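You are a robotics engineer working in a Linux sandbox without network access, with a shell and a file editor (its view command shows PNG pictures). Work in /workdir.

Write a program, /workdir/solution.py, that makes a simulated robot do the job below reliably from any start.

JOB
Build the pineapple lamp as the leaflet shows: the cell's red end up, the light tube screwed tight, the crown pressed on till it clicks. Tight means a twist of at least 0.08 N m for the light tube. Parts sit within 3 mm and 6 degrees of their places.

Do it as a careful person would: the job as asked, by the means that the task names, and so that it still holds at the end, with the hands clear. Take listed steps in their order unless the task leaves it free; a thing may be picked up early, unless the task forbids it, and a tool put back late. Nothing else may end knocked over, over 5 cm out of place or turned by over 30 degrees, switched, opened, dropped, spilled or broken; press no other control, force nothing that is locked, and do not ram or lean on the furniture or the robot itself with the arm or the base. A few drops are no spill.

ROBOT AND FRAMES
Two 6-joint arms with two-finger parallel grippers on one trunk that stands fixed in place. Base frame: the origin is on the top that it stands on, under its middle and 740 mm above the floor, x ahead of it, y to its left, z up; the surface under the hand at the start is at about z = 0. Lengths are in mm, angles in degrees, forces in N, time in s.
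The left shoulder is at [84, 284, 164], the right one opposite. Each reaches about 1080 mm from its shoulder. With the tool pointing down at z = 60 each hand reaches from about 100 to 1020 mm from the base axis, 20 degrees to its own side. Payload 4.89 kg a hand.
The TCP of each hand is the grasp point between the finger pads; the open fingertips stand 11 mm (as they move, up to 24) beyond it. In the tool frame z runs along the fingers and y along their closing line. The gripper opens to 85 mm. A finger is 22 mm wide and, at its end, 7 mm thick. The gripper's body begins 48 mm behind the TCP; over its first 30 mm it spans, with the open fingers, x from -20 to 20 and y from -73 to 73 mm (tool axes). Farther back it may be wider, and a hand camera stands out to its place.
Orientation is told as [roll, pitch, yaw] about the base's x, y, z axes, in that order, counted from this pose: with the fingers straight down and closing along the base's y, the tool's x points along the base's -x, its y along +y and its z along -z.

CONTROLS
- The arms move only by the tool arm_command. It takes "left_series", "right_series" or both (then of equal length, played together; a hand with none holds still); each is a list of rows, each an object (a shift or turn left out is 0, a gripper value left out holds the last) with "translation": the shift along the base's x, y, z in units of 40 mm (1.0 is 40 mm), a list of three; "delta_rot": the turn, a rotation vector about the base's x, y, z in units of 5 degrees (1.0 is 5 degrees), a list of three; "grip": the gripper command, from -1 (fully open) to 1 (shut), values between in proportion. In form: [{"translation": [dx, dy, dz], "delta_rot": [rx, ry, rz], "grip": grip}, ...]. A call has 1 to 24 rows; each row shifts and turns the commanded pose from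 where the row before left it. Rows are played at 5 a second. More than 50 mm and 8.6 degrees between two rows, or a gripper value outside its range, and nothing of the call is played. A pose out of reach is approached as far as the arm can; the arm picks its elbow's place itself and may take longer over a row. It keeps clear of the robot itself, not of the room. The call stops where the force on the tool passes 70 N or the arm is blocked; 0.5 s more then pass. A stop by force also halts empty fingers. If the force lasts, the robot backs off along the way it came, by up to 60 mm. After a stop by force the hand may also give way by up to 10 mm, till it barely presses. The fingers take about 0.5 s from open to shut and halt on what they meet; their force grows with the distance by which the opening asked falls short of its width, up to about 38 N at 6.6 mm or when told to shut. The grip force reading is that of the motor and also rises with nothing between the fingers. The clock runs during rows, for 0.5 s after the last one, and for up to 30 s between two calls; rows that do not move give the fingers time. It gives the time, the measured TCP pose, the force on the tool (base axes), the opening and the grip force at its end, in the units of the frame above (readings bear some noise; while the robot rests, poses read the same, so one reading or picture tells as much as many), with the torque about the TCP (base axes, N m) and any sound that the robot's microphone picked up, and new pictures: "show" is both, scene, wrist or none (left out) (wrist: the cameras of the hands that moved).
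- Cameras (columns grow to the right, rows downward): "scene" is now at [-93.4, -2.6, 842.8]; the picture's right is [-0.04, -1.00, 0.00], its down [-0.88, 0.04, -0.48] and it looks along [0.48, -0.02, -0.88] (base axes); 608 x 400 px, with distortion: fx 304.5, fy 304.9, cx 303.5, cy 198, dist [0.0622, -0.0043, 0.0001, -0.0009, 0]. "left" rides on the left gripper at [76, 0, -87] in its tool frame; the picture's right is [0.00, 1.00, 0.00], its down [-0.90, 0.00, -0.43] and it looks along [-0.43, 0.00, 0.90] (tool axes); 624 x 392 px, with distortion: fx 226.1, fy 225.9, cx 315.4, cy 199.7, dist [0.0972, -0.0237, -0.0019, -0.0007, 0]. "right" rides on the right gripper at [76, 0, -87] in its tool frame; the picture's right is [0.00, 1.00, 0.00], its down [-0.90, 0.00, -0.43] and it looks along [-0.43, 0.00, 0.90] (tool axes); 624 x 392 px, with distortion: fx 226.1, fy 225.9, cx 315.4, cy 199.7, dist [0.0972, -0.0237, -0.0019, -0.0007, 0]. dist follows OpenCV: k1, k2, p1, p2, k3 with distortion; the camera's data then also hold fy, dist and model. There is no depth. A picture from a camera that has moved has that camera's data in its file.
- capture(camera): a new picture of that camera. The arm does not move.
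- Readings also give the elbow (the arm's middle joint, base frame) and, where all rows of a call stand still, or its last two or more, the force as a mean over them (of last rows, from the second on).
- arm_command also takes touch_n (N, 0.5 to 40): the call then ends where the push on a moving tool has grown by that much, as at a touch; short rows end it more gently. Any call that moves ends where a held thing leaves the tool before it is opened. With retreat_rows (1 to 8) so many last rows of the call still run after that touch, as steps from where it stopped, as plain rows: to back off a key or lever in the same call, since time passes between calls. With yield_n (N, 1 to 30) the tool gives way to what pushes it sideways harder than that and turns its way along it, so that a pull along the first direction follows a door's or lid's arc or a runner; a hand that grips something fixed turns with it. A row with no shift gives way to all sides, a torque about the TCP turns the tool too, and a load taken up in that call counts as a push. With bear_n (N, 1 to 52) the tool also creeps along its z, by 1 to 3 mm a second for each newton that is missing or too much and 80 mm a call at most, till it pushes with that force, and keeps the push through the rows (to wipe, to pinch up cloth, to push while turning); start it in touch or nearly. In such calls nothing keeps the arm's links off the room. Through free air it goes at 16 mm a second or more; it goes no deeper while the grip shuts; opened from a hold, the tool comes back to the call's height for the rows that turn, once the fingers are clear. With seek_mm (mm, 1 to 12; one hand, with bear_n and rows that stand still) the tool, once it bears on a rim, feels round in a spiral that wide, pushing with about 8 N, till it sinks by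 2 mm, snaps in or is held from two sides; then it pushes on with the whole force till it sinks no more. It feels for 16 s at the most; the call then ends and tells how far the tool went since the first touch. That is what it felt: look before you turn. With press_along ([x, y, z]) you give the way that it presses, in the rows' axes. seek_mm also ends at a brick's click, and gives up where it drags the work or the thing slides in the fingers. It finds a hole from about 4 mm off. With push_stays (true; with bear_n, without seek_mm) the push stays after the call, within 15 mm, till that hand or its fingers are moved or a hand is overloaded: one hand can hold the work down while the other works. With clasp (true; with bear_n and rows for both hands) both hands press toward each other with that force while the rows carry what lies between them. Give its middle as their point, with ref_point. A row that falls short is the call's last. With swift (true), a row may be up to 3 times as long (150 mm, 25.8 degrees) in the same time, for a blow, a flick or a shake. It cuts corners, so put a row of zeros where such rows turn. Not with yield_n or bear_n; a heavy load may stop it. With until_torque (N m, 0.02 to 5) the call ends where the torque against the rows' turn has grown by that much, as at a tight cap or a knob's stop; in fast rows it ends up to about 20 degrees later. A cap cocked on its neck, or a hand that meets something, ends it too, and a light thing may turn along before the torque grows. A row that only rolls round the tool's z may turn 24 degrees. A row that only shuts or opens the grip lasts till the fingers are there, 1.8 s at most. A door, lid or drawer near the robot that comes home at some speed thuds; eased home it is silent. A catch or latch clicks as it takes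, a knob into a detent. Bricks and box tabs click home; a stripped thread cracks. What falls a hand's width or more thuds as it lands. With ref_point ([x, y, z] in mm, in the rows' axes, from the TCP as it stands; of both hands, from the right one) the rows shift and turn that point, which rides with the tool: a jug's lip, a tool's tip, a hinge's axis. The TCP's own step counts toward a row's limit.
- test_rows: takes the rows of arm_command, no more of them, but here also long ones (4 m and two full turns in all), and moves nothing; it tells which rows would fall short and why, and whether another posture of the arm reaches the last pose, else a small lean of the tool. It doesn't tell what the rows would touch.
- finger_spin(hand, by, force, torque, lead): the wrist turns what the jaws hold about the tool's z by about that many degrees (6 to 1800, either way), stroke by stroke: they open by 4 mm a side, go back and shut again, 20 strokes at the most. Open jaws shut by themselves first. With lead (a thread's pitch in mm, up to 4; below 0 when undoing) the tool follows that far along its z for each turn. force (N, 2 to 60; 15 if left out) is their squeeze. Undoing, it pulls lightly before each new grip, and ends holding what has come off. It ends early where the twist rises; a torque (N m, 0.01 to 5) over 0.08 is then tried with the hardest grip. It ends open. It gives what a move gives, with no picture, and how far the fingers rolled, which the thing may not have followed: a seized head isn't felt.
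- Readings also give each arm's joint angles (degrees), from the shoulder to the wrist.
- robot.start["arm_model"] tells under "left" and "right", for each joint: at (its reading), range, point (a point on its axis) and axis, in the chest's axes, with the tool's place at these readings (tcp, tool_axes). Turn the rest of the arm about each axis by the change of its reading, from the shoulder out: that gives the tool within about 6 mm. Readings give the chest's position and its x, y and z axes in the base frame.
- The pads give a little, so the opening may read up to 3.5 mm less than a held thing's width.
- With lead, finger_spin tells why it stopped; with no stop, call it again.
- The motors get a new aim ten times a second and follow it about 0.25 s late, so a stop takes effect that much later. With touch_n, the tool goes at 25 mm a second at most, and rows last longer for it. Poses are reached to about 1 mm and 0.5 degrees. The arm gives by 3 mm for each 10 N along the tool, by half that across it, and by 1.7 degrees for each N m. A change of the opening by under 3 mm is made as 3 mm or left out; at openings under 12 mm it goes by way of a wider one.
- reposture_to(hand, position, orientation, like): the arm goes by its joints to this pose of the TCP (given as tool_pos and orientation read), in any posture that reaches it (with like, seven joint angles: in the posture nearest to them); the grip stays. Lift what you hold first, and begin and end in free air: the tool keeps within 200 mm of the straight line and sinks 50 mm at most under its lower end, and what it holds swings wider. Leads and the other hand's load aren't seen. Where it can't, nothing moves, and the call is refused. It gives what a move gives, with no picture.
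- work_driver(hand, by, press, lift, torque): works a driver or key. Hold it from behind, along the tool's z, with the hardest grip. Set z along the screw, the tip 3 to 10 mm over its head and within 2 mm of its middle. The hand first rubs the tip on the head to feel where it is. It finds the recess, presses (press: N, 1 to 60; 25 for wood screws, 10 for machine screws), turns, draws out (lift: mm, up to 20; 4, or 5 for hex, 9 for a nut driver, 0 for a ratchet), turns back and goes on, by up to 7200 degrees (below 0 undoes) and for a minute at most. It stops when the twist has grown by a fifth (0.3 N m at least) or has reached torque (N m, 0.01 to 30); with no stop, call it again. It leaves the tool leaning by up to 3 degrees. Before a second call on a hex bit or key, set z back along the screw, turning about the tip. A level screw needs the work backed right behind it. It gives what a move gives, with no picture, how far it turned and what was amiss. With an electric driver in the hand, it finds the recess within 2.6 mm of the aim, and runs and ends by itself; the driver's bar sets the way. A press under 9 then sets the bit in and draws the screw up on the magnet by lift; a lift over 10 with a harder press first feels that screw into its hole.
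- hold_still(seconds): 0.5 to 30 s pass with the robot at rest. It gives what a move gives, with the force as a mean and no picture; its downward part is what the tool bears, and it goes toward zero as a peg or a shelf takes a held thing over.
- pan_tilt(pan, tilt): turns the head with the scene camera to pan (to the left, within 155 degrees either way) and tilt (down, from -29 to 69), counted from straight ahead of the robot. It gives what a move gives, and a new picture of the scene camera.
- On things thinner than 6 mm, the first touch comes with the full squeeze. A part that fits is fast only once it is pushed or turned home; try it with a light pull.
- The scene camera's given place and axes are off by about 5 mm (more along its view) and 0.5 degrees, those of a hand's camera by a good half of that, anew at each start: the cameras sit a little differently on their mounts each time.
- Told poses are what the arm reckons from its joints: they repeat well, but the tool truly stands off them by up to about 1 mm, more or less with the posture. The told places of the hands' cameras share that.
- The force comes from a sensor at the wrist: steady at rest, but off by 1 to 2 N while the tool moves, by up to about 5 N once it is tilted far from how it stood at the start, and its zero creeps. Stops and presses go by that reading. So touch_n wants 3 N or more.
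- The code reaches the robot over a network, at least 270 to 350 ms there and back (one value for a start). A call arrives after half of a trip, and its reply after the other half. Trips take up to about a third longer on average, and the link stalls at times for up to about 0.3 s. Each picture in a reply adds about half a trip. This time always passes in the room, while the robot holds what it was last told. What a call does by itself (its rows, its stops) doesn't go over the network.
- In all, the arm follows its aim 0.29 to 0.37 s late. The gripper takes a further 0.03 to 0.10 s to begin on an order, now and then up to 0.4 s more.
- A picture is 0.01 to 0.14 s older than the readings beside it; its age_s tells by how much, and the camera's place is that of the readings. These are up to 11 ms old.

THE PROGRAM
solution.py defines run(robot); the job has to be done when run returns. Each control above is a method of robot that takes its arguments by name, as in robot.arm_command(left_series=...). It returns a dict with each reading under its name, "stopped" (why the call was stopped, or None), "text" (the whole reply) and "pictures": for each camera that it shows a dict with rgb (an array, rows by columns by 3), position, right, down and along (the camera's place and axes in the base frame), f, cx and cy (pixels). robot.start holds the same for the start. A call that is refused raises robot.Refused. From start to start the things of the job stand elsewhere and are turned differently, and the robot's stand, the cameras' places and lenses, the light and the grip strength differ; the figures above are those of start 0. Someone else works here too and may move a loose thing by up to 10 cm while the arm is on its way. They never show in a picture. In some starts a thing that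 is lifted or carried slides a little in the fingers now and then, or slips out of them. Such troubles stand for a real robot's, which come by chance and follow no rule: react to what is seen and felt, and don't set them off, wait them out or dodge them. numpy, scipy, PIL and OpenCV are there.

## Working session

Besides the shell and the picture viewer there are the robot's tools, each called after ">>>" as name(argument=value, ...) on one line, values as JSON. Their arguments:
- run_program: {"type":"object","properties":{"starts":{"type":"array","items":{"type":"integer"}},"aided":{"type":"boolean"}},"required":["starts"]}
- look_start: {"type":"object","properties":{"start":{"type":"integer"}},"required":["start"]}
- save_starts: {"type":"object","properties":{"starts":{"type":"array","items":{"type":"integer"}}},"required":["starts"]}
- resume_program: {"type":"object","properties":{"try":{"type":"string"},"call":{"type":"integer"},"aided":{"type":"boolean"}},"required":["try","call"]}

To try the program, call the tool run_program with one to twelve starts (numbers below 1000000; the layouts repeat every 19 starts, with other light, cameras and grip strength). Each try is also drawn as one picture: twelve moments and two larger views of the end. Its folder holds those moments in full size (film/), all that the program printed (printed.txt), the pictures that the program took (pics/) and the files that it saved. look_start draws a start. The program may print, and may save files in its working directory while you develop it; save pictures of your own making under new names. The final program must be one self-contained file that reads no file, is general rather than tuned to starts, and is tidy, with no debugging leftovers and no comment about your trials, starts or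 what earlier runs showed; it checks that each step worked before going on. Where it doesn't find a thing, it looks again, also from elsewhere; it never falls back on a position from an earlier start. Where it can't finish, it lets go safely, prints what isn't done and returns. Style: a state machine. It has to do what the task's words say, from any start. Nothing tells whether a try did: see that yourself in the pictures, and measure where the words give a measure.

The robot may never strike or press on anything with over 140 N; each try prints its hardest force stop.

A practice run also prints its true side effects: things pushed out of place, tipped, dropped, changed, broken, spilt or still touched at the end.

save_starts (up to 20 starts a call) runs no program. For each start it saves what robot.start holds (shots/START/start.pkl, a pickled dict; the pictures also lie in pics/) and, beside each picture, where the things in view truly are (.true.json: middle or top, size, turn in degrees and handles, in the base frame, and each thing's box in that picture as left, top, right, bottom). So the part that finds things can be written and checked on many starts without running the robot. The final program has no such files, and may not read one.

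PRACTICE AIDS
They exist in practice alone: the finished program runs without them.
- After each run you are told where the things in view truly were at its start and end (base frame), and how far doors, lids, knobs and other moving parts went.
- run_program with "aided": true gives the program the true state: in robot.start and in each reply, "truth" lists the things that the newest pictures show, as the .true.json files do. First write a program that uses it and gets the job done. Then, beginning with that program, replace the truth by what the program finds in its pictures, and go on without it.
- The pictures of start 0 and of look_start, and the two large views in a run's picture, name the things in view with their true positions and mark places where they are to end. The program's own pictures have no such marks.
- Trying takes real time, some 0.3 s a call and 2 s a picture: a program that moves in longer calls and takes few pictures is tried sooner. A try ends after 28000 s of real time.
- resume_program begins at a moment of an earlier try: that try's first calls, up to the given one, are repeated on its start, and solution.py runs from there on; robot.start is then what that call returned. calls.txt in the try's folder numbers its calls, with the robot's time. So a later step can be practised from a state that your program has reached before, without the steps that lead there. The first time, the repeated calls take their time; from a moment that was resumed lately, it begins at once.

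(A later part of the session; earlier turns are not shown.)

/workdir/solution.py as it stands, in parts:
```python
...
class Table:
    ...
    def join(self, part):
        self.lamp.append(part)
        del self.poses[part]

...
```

>>> run_program(starts=[146,147,148,149,150,151,152,153,155,8008,91234,654321])

```text
start 146: the program ran to its end; ended at 531 s after 307 calls; force stops 0; side effects: none; picture: runs/035_start146/film.png
truly, at the start (base frame, mm): lamp foot middle [303.0, 259.0, 17.0], turned -160.0 degrees; lamp cell middle [133.0, 247.0, 25.0], turned -62.0 degrees; orange crystal ring middle [373.0, -200.0, 12.0], turned 83.0 degrees; yellow crystal ring middle [30.0, -146.0, 12.0], turned -101.0 degrees; green crystal ring middle [286.0, -264.0, 12.0], turned 88.0 degrees; leaf collar middle [241.0, 126.0, 10.0], turned 141.0 degrees; light tube middle [270.0, -106.0, 15.0], turned -92.0 degrees; leaf crown middle [132.0, -254.0, 15.0], turned -117.0 degrees; sealed bead pot middle [600.0, -460.0, 39.0], turned -90.0 degrees; leaflet middle [525.0, -36.0, 133.0], turned -90.0 degrees; sealed bead pot middle [610.0, 410.0, 39.0], turned -90.0 degrees; sealed bead pot middle [590.0, 500.0, 39.0], turned -90.0 degrees
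truly, at the end (base frame, mm): lamp foot middle [305.0, 260.0, 17.0], turned -161.0 degrees; orange crystal ring middle [305.0, 260.0, 36.0], turned -128.0 degrees; yellow crystal ring middle [306.0, 260.0, 60.0], turned -26.0 degrees; green crystal ring middle [306.0, 260.0, 84.0], turned 147.0 degrees; leaf collar middle [305.0, 260.0, 106.0], turned -180.0 degrees; leaf crown middle [305.0, 260.0, 137.0], turned -76.0 degrees
The cell is fitted.
The light tube is fitted.
The orange ring is fitted.
The yellow ring is fitted.
The green ring is fitted.
The leaf collar is fitted.
The leaf crown is fitted.
The lamp is built.

start 147: the program ran to its end; ended at 529 s after 280 calls; force stops 0; side effects: none; picture: runs/035_start147/film.png
truly, at the start (base frame, mm): lamp foot middle [185.0, 136.0, 17.0], turned -73.0 degrees; lamp cell middle [286.0, -11.0, 25.0], turned -141.0 degrees; orange crystal ring middle [403.0, -136.0, 12.0], turned -105.0 degrees; yellow crystal ring middle [409.0, -294.0, 12.0], turned -171.0 degrees; green crystal ring middle [417.0, 18.0, 12.0], turned 55.0 degrees; leaf collar middle [302.0, -317.0, 10.0], turned -119.0 degrees; light tube middle [299.0, 126.0, 15.0], turned -98.0 degrees; leaf crown middle [266.0, -127.0, 15.0], turned 148.0 degrees; leaflet middle [634.0, -40.0, 133.0], turned -95.0 degrees; sealed bead pot middle [690.0, 400.0, 39.0], turned -90.0 degrees; sealed bead pot middle [710.0, 310.0, 39.0], turned -90.0 degrees
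truly, at the end (base frame, mm): lamp foot middle [185.0, 137.0, 17.0], turned -87.0 degrees; orange crystal ring middle [186.0, 137.0, 36.0], turned -54.0 degrees; yellow crystal ring middle [186.0, 138.0, 60.0], turned -175.0 degrees; green crystal ring middle [185.0, 137.0, 84.0], turned 85.0 degrees; leaf collar middle [186.0, 138.0, 106.0], turned -30.0 degrees; leaf crown middle [185.0, 137.0, 137.0], turned -44.0 degrees
The cell is fitted.
The light tube is fitted.
The orange ring is fitted.
Setback: the yellow ring is not between the pads
The yellow ring is fitted.
The green ring is fitted.
The leaf collar is fitted.
The leaf crown is fitted.
The lamp is built.

start 148: the program ran to its end; ended at 555 s after 299 calls; force stops 0; side effects: none; picture: runs/035_start148/film.png
truly, at the start (base frame, mm): lamp foot middle [224.0, 212.0, 17.0], turned -170.0 degrees; lamp cell middle [254.0, 339.0, 25.0], turned 147.0 degrees; orange crystal ring middle [273.0, -211.0, 12.0], turned 85.0 degrees; yellow crystal ring middle [102.0, 158.0, 12.0], turned 70.0 degrees; green crystal ring middle [221.0, 59.0, 12.0], turned -176.0 degrees; leaf collar middle [407.0, 199.0, 10.0], turned 174.0 degrees; light tube middle [305.0, 395.0, 15.0], turned 172.0 degrees; leaf crown middle [335.0, -26.0, 15.0], turned -94.0 degrees; leaflet middle [608.0, 150.0, 133.0], turned -93.0 degrees; sealed bead pot middle [660.0, 560.0, 39.0], turned -90.0 degrees; sealed bead pot middle [640.0, 650.0, 39.0], turned -90.0 degrees
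truly, at the end (base frame, mm): lamp foot middle [225.0, 212.0, 17.0], turned -174.0 degrees; orange crystal ring middle [226.0, 212.0, 36.0], turned 123.0 degrees; yellow crystal ring middle [225.0, 212.0, 60.0], turned 100.0 degrees; green crystal ring middle [225.0, 212.0, 84.0], turned -146.0 degrees; leaf collar middle [226.0, 212.0, 106.0], turned 165.0 degrees; leaf crown middle [225.0, 212.0, 137.0], turned -106.0 degrees
The cell is fitted.
The light tube is fitted.
The orange ring is fitted.
The yellow ring is fitted.
The green ring is fitted.
The leaf collar is fitted.
The leaf crown is fitted.
The lamp is built.

start 149: the program ran to its end; ended at 551 s after 296 calls; force stops 0; side effects: none; picture: runs/035_start149/film.png
truly, at the start (base frame, mm): lamp foot middle [152.0, 6.0, 17.0], turned -169.0 degrees; lamp cell middle [120.0, 154.0, 25.0], turned -85.0 degrees; orange crystal ring middle [124.0, -255.0, 12.0], turned 107.0 degrees; yellow crystal ring middle [329.0, 8.0, 12.0], turned 116.0 degrees; green crystal ring middle [207.0, -127.0, 12.0], turned -85.0 degrees; leaf collar middle [336.0, 148.0, 10.0], turned -10.0 degrees; light tube middle [276.0, 261.0, 15.0], turned -119.0 degrees; leaf crown middle [345.0, -128.0, 15.0], turned 59.0 degrees; sealed bead pot middle [650.0, -410.0, 39.0], turned -90.0 degrees; leaflet middle [552.0, -26.0, 133.0], turned -93.0 degrees
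truly, at the end (base frame, mm): lamp foot middle [153.0, 5.0, 17.0], turned -169.0 degrees; orange crystal ring middle [153.0, 5.0, 36.0], turned 61.0 degrees; yellow crystal ring middle [153.0, 6.0, 60.0], turned 103.0 degrees; green crystal ring middle [153.0, 5.0, 84.0], turned -85.0 degrees; leaf collar middle [153.0, 5.0, 106.0], turned -60.0 degrees; leaf crown middle [153.0, 5.0, 137.0], turned 30.0 degrees
The cell is fitted.
The light tube is fitted.
The orange ring is fitted.
The yellow ring is fitted.
The green ring is fitted.
The leaf collar is fitted.
The leaf crown is fitted.
The lamp is built.

start 150: the program ran to its end; ended at 499 s after 264 calls; force stops 0; side effects: none; picture: runs/035_start150/film.png
truly, at the start (base frame, mm): lamp foot middle [231.0, 35.0, 17.0], turned 34.0 degrees; lamp cell middle [312.0, 163.0, 25.0], turned -142.0 degrees; orange crystal ring middle [202.0, -105.0, 12.0], turned -26.0 degrees; yellow crystal ring middle [445.0, -90.0, 12.0], turned 148.0 degrees; green crystal ring middle [241.0, 314.0, 12.0], turned 11.0 degrees; leaf collar middle [414.0, 142.0, 10.0], turned -94.0 degrees; light tube middle [347.0, 278.0, 15.0], turned -39.0 degrees; leaf crown middle [248.0, 182.0, 15.0], turned 172.0 degrees; leaflet middle [600.0, 206.0, 133.0], turned -78.0 degrees; sealed bead pot middle [660.0, 560.0, 39.0], turned -90.0 degrees; sealed bead pot middle [640.0, 650.0, 39.0], turned -90.0 degrees; sealed bead pot middle [650.0, -310.0, 39.0], turned -90.0 degrees
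truly, at the end (base frame, mm): lamp foot middle [232.0, 34.0, 17.0], turned 35.0 degrees; lamp cell middle [232.0, 34.0, 33.0], turned -141.0 degrees; orange crystal ring middle [232.0, 34.0, 36.0], turned -12.0 degrees; yellow crystal ring middle [233.0, 34.0, 60.0], turned 178.0 degrees; green crystal ring middle [232.0, 34.0, 84.0], turned 13.0 degrees; leaf collar middle [233.0, 34.0, 106.0], turned -75.0 degrees; light tube middle [232.0, 34.0, 71.0], turned 64.0 degrees; leaf crown middle [232.0, 34.0, 137.0], turned -30.0 degrees
The cell is fitted.
The light tube is fitted.
The orange ring is fitted.
The yellow ring is fitted.
The green ring is fitted.
The leaf collar is fitted.
The leaf crown is fitted.
The lamp is built.

start 151: the program ran to its end; ended at 644 s after 323 calls; force stops 0; side effects: none; picture: runs/035_start151/film.png
truly, at the start (base frame, mm): lamp foot middle [224.0, 121.0, 17.0], turned -104.0 degrees; lamp cell middle [-6.0, 83.0, 25.0], turned -97.0 degrees; orange crystal ring middle [209.0, -228.0, 12.0], turned -162.0 degrees; yellow crystal ring middle [32.0, 214.0, 12.0], turned 130.0 degrees; green crystal ring middle [121.0, -10.0, 12.0], turned -72.0 degrees; light tube middle [102.0, 137.0, 15.0], turned -175.0 degrees; leaf crown middle [210.0, -135.0, 15.0], turned 28.0 degrees; leaflet middle [427.0, 16.0, 133.0], turned -91.0 degrees; sealed bead pot middle [560.0, 510.0, 39.0], turned -90.0 degrees; sealed bead pot middle [540.0, 600.0, 39.0], turned -90.0 degrees; sealed bead pot middle [550.0, -360.0, 39.0], turned -90.0 degrees
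truly, at the end (base frame, mm): lamp foot middle [223.0, 122.0, 17.0], turned -105.0 degrees; lamp cell middle [222.0, 123.0, 33.0], turned -84.0 degrees; orange crystal ring middle [223.0, 122.0, 36.0], turned -172.0 degrees; yellow crystal ring middle [222.0, 123.0, 60.0], turned 114.0 degrees; green crystal ring middle [222.0, 123.0, 84.0], turned -163.0 degrees; leaf collar middle [223.0, 123.0, 106.0], turned -27.0 degrees; light tube middle [223.0, 122.0, 71.0], turned -75.0 degrees; leaf crown middle [223.0, 122.0, 137.0], turned 44.0 degrees
The cell is fitted.
The light tube is fitted.
The orange ring is fitted.
The yellow ring is fitted.
The green ring is fitted.
The leaf collar is fitted.
The leaf crown is fitted.
The lamp is built.

start 152: the program ran to its end; ended at 578 s after 307 calls; force stops 0; side effects: none; picture: runs/035_start152/film.png
truly, at the start (base frame, mm): lamp foot middle [384.0, 133.0, 17.0], turned -9.0 degrees; lamp cell middle [388.0, -114.0, 25.0], turned 85.0 degrees; orange crystal ring middle [405.0, -186.0, 12.0], turned -75.0 degrees; yellow crystal ring middle [205.0, -203.0, 12.0], turned 139.0 degrees; green crystal ring middle [196.0, 42.0, 12.0], turned 53.0 degrees; leaf collar middle [400.0, 272.0, 10.0], turned -31.0 degrees; light tube middle [255.0, 195.0, 15.0], turned 60.0 degrees; leaf crown middle [344.0, -40.0, 15.0], turned -71.0 degrees; sealed bead pot middle [710.0, 510.0, 39.0], turned -90.0 degrees; leaflet middle [603.0, 151.0, 133.0], turned -92.0 degrees; sealed bead pot middle [690.0, 600.0, 39.0], turned -90.0 degrees; sealed bead pot middle [700.0, -360.0, 39.0], turned -90.0 degrees
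truly, at the end (base frame, mm): lamp foot middle [387.0, 130.0, 17.0], turned -12.0 degrees; orange crystal ring middle [386.0, 130.0, 36.0], turned -44.0 degrees; yellow crystal ring middle [387.0, 131.0, 60.0], turned 169.0 degrees; green crystal ring middle [387.0, 131.0, 84.0], turned 70.0 degrees; leaf collar middle [386.0, 130.0, 106.0], turned -67.0 degrees; leaf crown middle [387.0, 130.0, 137.0], turned -134.0 degrees
The cell is fitted.
The light tube is fitted.
The orange ring is fitted.
The yellow ring is fitted.
The green ring is fitted.
The leaf collar is fitted.
Setback: the leaf crown did not click
Setback: the leaf crown is not home
The leaf crown is fitted.
The lamp is built.

start 153: the program ran to its end; ended at 500 s after 262 calls; force stops 0; side effects: none; picture: runs/035_start153/film.png
truly, at the start (base frame, mm): lamp foot middle [172.0, 205.0, 17.0], turned -100.0 degrees; lamp cell middle [292.0, 6.0, 25.0], turned -111.0 degrees; orange crystal ring middle [386.0, 15.0, 12.0], turned -165.0 degrees; yellow crystal ring middle [197.0, 21.0, 12.0], turned -154.0 degrees; green crystal ring middle [347.0, 104.0, 12.0], turned 46.0 degrees; leaf collar middle [402.0, 256.0, 10.0], turned -89.0 degrees; light tube middle [275.0, -167.0, 15.0], turned -174.0 degrees; leaf crown middle [420.0, -233.0, 15.0], turned 148.0 degrees; leaflet middle [632.0, 85.0, 133.0], turned -97.0 degrees; sealed bead pot middle [710.0, 410.0, 39.0], turned -90.0 degrees; sealed bead pot middle [690.0, 500.0, 39.0], turned -90.0 degrees
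truly, at the end (base frame, mm): lamp foot middle [172.0, 205.0, 17.0], turned -105.0 degrees; orange crystal ring middle [172.0, 205.0, 36.0], turned -165.0 degrees; yellow crystal ring middle [172.0, 205.0, 60.0], turned -94.0 degrees; green crystal ring middle [172.0, 205.0, 84.0], turned 75.0 degrees; leaf collar middle [172.0, 205.0, 106.0], turned -119.0 degrees; leaf crown middle [172.0, 205.0, 137.0], turned -119.0 degrees
The cell is fitted.
The light tube is fitted.
The orange ring is fitted.
The yellow ring is fitted.
The green ring is fitted.
The leaf collar is fitted.
The leaf crown is fitted.
The lamp is built.

start 155: the program ran to its end; ended at 582 s after 294 calls; force stops 0; side effects: none; picture: runs/035_start155/film.png
truly, at the start (base frame, mm): lamp foot middle [278.0, 67.0, 17.0], turned 81.0 degrees; orange crystal ring middle [249.0, -211.0, 12.0], turned -37.0 degrees; yellow crystal ring middle [380.0, 32.0, 12.0], turned 85.0 degrees; green crystal ring middle [175.0, -50.0, 12.0], turned 45.0 degrees; leaf collar middle [293.0, 210.0, 10.0], turned 121.0 degrees; light tube middle [155.0, 121.0, 15.0], turned 178.0 degrees; leaf crown middle [265.0, -64.0, 15.0], turned -18.0 degrees; sealed bead pot middle [650.0, -410.0, 39.0], turned -90.0 degrees; leaflet middle [532.0, 88.0, 133.0], turned -90.0 degrees; sealed bead pot middle [660.0, 460.0, 39.0], turned -90.0 degrees
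truly, at the end (base frame, mm): lamp foot middle [279.0, 68.0, 17.0], turned 80.0 degrees; lamp cell middle [280.0, 67.0, 33.0], turned -69.0 degrees; orange crystal ring middle [279.0, 68.0, 36.0], turned -7.0 degrees; yellow crystal ring middle [279.0, 68.0, 60.0], turned 119.0 degrees; green crystal ring middle [279.0, 68.0, 84.0], turned 45.0 degrees; leaf collar middle [279.0, 68.0, 106.0], turned 90.0 degrees; light tube middle [279.0, 68.0, 71.0], turned -91.0 degrees; leaf crown middle [279.0, 68.0, 137.0], turned -37.0 degrees
The cell is fitted.
The light tube is fitted.
The orange ring is fitted.
The yellow ring is fitted.
The green ring is fitted.
The leaf collar is fitted.
The leaf crown is fitted.
The lamp is built.

start 8008: the program ran to its end; ended at 587 s after 316 calls; force stops 0; side effects: none; picture: runs/035_start8008/film.png
truly, at the start (base frame, mm): lamp foot middle [199.0, 112.0, 17.0], turned 8.0 degrees; lamp cell middle [350.0, 59.0, 25.0], turned 129.0 degrees; orange crystal ring middle [400.0, -72.0, 12.0], turned 104.0 degrees; yellow crystal ring middle [276.0, 233.0, 12.0], turned -159.0 degrees; green crystal ring middle [418.0, -221.0, 12.0], turned 94.0 degrees; leaf collar middle [447.0, 313.0, 10.0], turned 125.0 degrees; light tube middle [378.0, 174.0, 15.0], turned 3.0 degrees; leaf crown middle [156.0, 6.0, 15.0], turned -139.0 degrees; leaflet middle [608.0, 97.0, 133.0], turned -89.0 degrees; sealed bead pot middle [700.0, -360.0, 39.0], turned -90.0 degrees; sealed bead pot middle [710.0, 510.0, 39.0], turned -90.0 degrees; sealed bead pot middle [690.0, 600.0, 39.0], turned -90.0 degrees
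truly, at the end (base frame, mm): lamp foot middle [200.0, 113.0, 17.0], turned 0.0 degrees; orange crystal ring middle [200.0, 113.0, 36.0], turned 134.0 degrees; yellow crystal ring middle [200.0, 113.0, 60.0], turned -161.0 degrees; green crystal ring middle [200.0, 113.0, 84.0], turned 138.0 degrees; leaf collar middle [200.0, 112.0, 106.0], turned 146.0 degrees; leaf crown middle [200.0, 113.0, 137.0], turned 149.0 degrees
The cell is fitted.
The light tube is fitted.
The orange ring is fitted.
The yellow ring is fitted.
The green ring is fitted.
The leaf collar is fitted.
The leaf crown is fitted.
The lamp is built.

start 91234: the program ran to its end; ended at 538 s after 285 calls; force stops 0; side effects: none; picture: runs/035_start91234/film.png
truly, at the start (base frame, mm): lamp foot middle [224.0, 212.0, 17.0], turned -170.0 degrees; lamp cell middle [254.0, 339.0, 25.0], turned 147.0 degrees; orange crystal ring middle [273.0, -211.0, 12.0], turned 85.0 degrees; yellow crystal ring middle [102.0, 158.0, 12.0], turned 70.0 degrees; green crystal ring middle [221.0, 59.0, 12.0], turned -176.0 degrees; leaf collar middle [407.0, 199.0, 10.0], turned 174.0 degrees; light tube middle [305.0, 395.0, 15.0], turned 172.0 degrees; leaf crown middle [335.0, -26.0, 15.0], turned -94.0 degrees; leaflet middle [608.0, 150.0, 133.0], turned -93.0 degrees; sealed bead pot middle [660.0, 560.0, 39.0], turned -90.0 degrees; sealed bead pot middle [640.0, 650.0, 39.0], turned -90.0 degrees; sealed bead pot middle [650.0, -310.0, 39.0], turned -90.0 degrees
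truly, at the end (base frame, mm): lamp foot middle [226.0, 214.0, 17.0], turned -175.0 degrees; lamp cell middle [226.0, 213.0, 33.0], turned 139.0 degrees; orange crystal ring middle [226.0, 214.0, 36.0], turned 119.0 degrees; yellow crystal ring middle [226.0, 214.0, 60.0], turned 55.0 degrees; green crystal ring middle [226.0, 213.0, 84.0], turned -175.0 degrees; leaf collar middle [226.0, 213.0, 106.0], turned -165.0 degrees; light tube middle [226.0, 214.0, 71.0], turned 62.0 degrees; leaf crown middle [226.0, 214.0, 137.0], turned -69.0 degrees
The cell is fitted.
The light tube is fitted.
The orange ring is fitted.
The yellow ring is fitted.
The green ring is fitted.
The leaf collar is fitted.
The leaf crown is fitted.
The lamp is built.

start 654321: the program ran to its end; ended at 582 s after 318 calls; force stops 0; side effects: none; picture: runs/035_start654321/film.png
truly, at the start (base frame, mm): lamp foot middle [224.0, 121.0, 17.0], turned -104.0 degrees; lamp cell middle [-6.0, 83.0, 25.0], turned -97.0 degrees; orange crystal ring middle [209.0, -228.0, 12.0], turned -162.0 degrees; yellow crystal ring middle [32.0, 214.0, 12.0], turned 130.0 degrees; green crystal ring middle [121.0, -10.0, 12.0], turned -72.0 degrees; light tube middle [102.0, 137.0, 15.0], turned -175.0 degrees; leaf crown middle [210.0, -135.0, 15.0], turned 28.0 degrees; sealed bead pot middle [560.0, 510.0, 39.0], turned -90.0 degrees; leaflet middle [427.0, 16.0, 133.0], turned -91.0 degrees; sealed bead pot middle [540.0, 600.0, 39.0], turned -90.0 degrees; sealed bead pot middle [550.0, -360.0, 39.0], turned -90.0 degrees
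truly, at the end (base frame, mm): lamp foot middle [224.0, 121.0, 17.0], turned -108.0 degrees; lamp cell middle [224.0, 121.0, 33.0], turned -112.0 degrees; orange crystal ring middle [225.0, 122.0, 36.0], turned -172.0 degrees; yellow crystal ring middle [224.0, 122.0, 60.0], turned 113.0 degrees; green crystal ring middle [224.0, 121.0, 84.0], turned -162.0 degrees; leaf collar middle [224.0, 122.0, 106.0], turned -29.0 degrees; light tube middle [224.0, 121.0, 71.0], turned -79.0 degrees; leaf crown middle [224.0, 121.0, 137.0], turned 37.0 degrees
The cell is fitted.
The light tube is fitted.
The orange ring is fitted.
The yellow ring is fitted.
The green ring is fitted.
The leaf collar is fitted.
The leaf crown is fitted.
The lamp is built.
```

```bash
cd /workdir/runs && cmp ../solution.py 035_start152/solution.py && echo "solution.py is the tested file"; python - <<'E'
import cv2,glob,numpy as np,re
def pics(s): return sorted(glob.glob(f'035_start{s}/pics/*.png'))
ims=[]
for s in (146,147,148,149,150,151,152,153,155,8008,91234,654321):
    im=cv2.imread(pics(s)[-1])[10:230,202:422]; im=cv2.resize(im,(300,300),interpolation=cv2.INTER_CUBIC); cv2.putText(im,str(s),(4,18),0,.6,(0,255,255),2); ims.append(im)
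cv2.imwrite('/workdir/v/ends.png',np.vstack([np.hstack(ims[i:i+4]) for i in (0,4,8)]))
p=pics(147); k=[i for i,f in enumerate(p) if 'scene' in f][-1]
fs=[p[k-2],p[k-1],p[k+1]]+pics(152)[-4:-3]+pics(152)[-2:]
ims=[]
for f in fs:
    im=cv2.resize(cv2.imread(f),(468,294)); cv2.putText(im,f.replace('035_start','').replace('/pics/',' '),(4,18),0,.55,(0,255,255),2); ims.append(im)
cv2.imwrite('/workdir/v/retries.png',np.vstack([np.hstack(ims[:3]),np.hstack(ims[3:])]))
c=open('035_start147/calls.txt').read().splitlines(); i=[i for i,l in enumerate(c) if 'pan_tilt' in l][-1]; print('\n'.join(c[i-13:i+1]))
E
```

```text
solution.py is the tested file
152 304.1 s capture
153 306.1 s arm_command
154 306.5 s test_rows
155 307.9 s arm_command
156 308.2 s capture
157 310.1 s arm_command
158 313.2 s arm_command
159 314.8 s arm_command
160 316.3 s arm_command
161 318.0 s arm_command
162 321.4 s arm_command
163 321.7 s test_rows
164 328.1 s arm_command
165 329.5 s pan_tilt
```

View /workdir/v/ends.png

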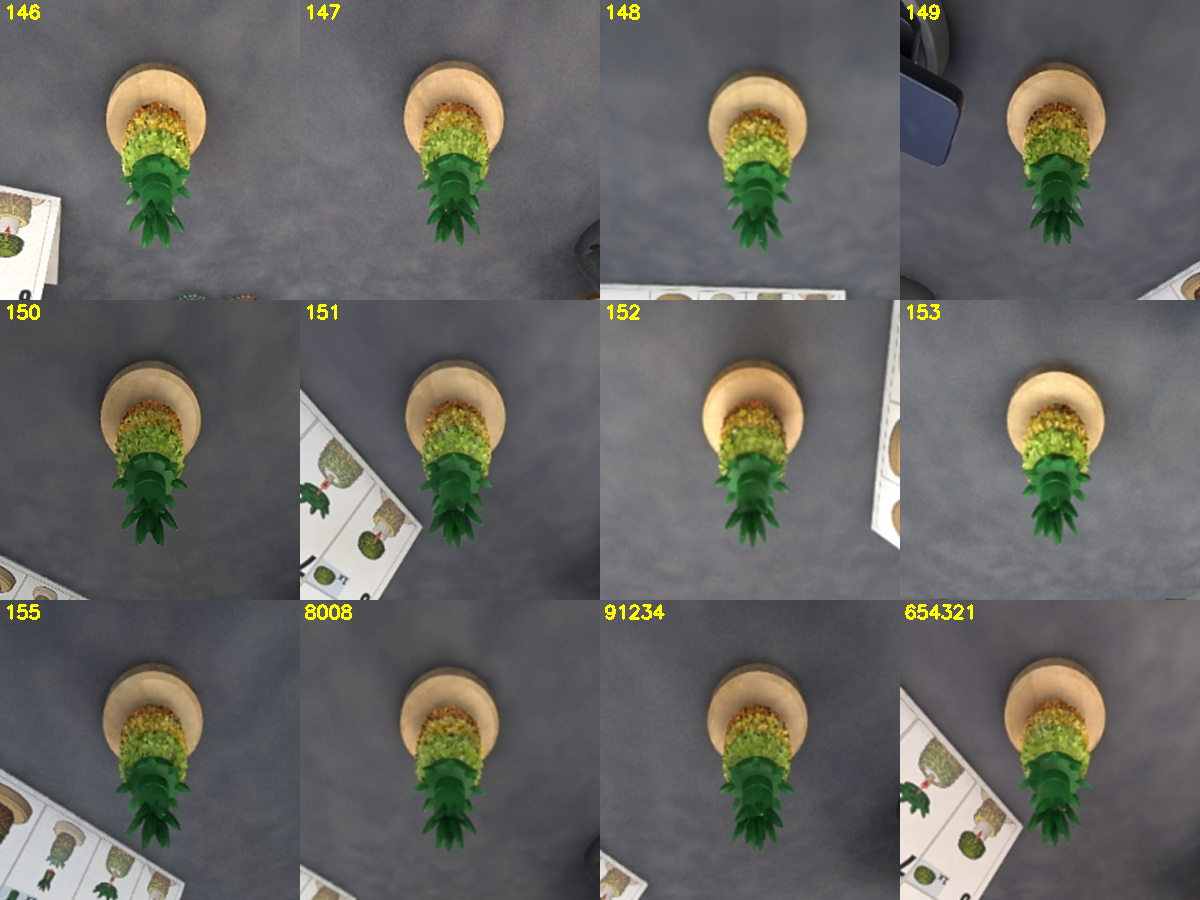

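View /workdir/v/retries.png

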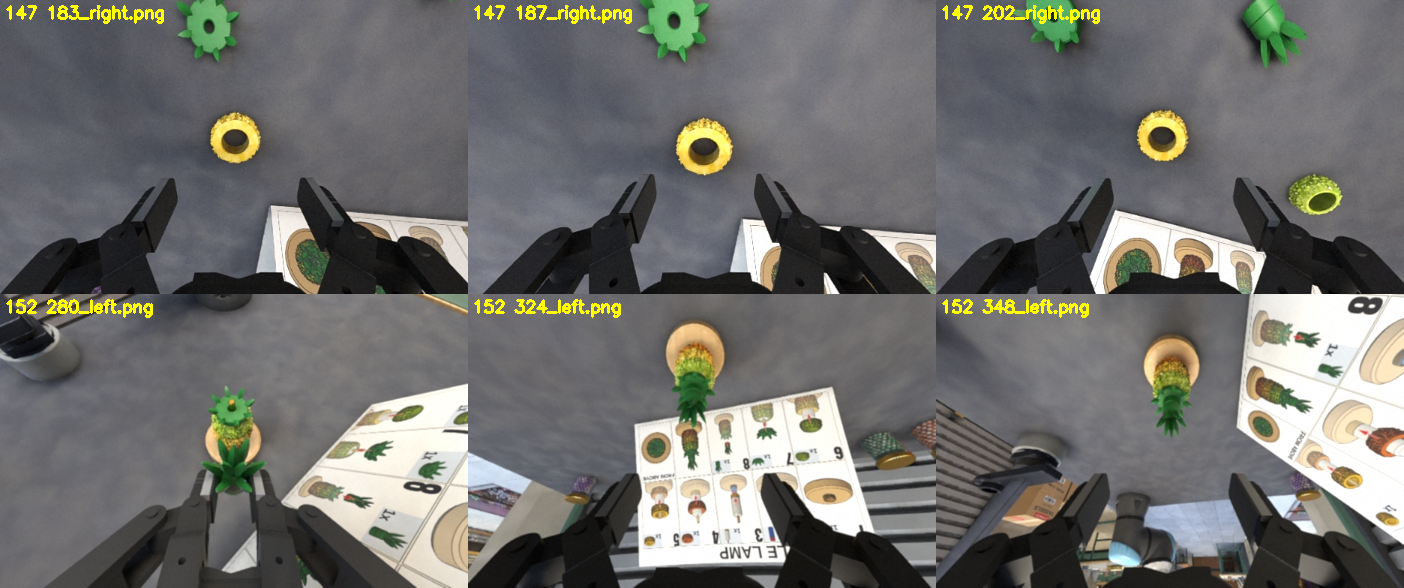

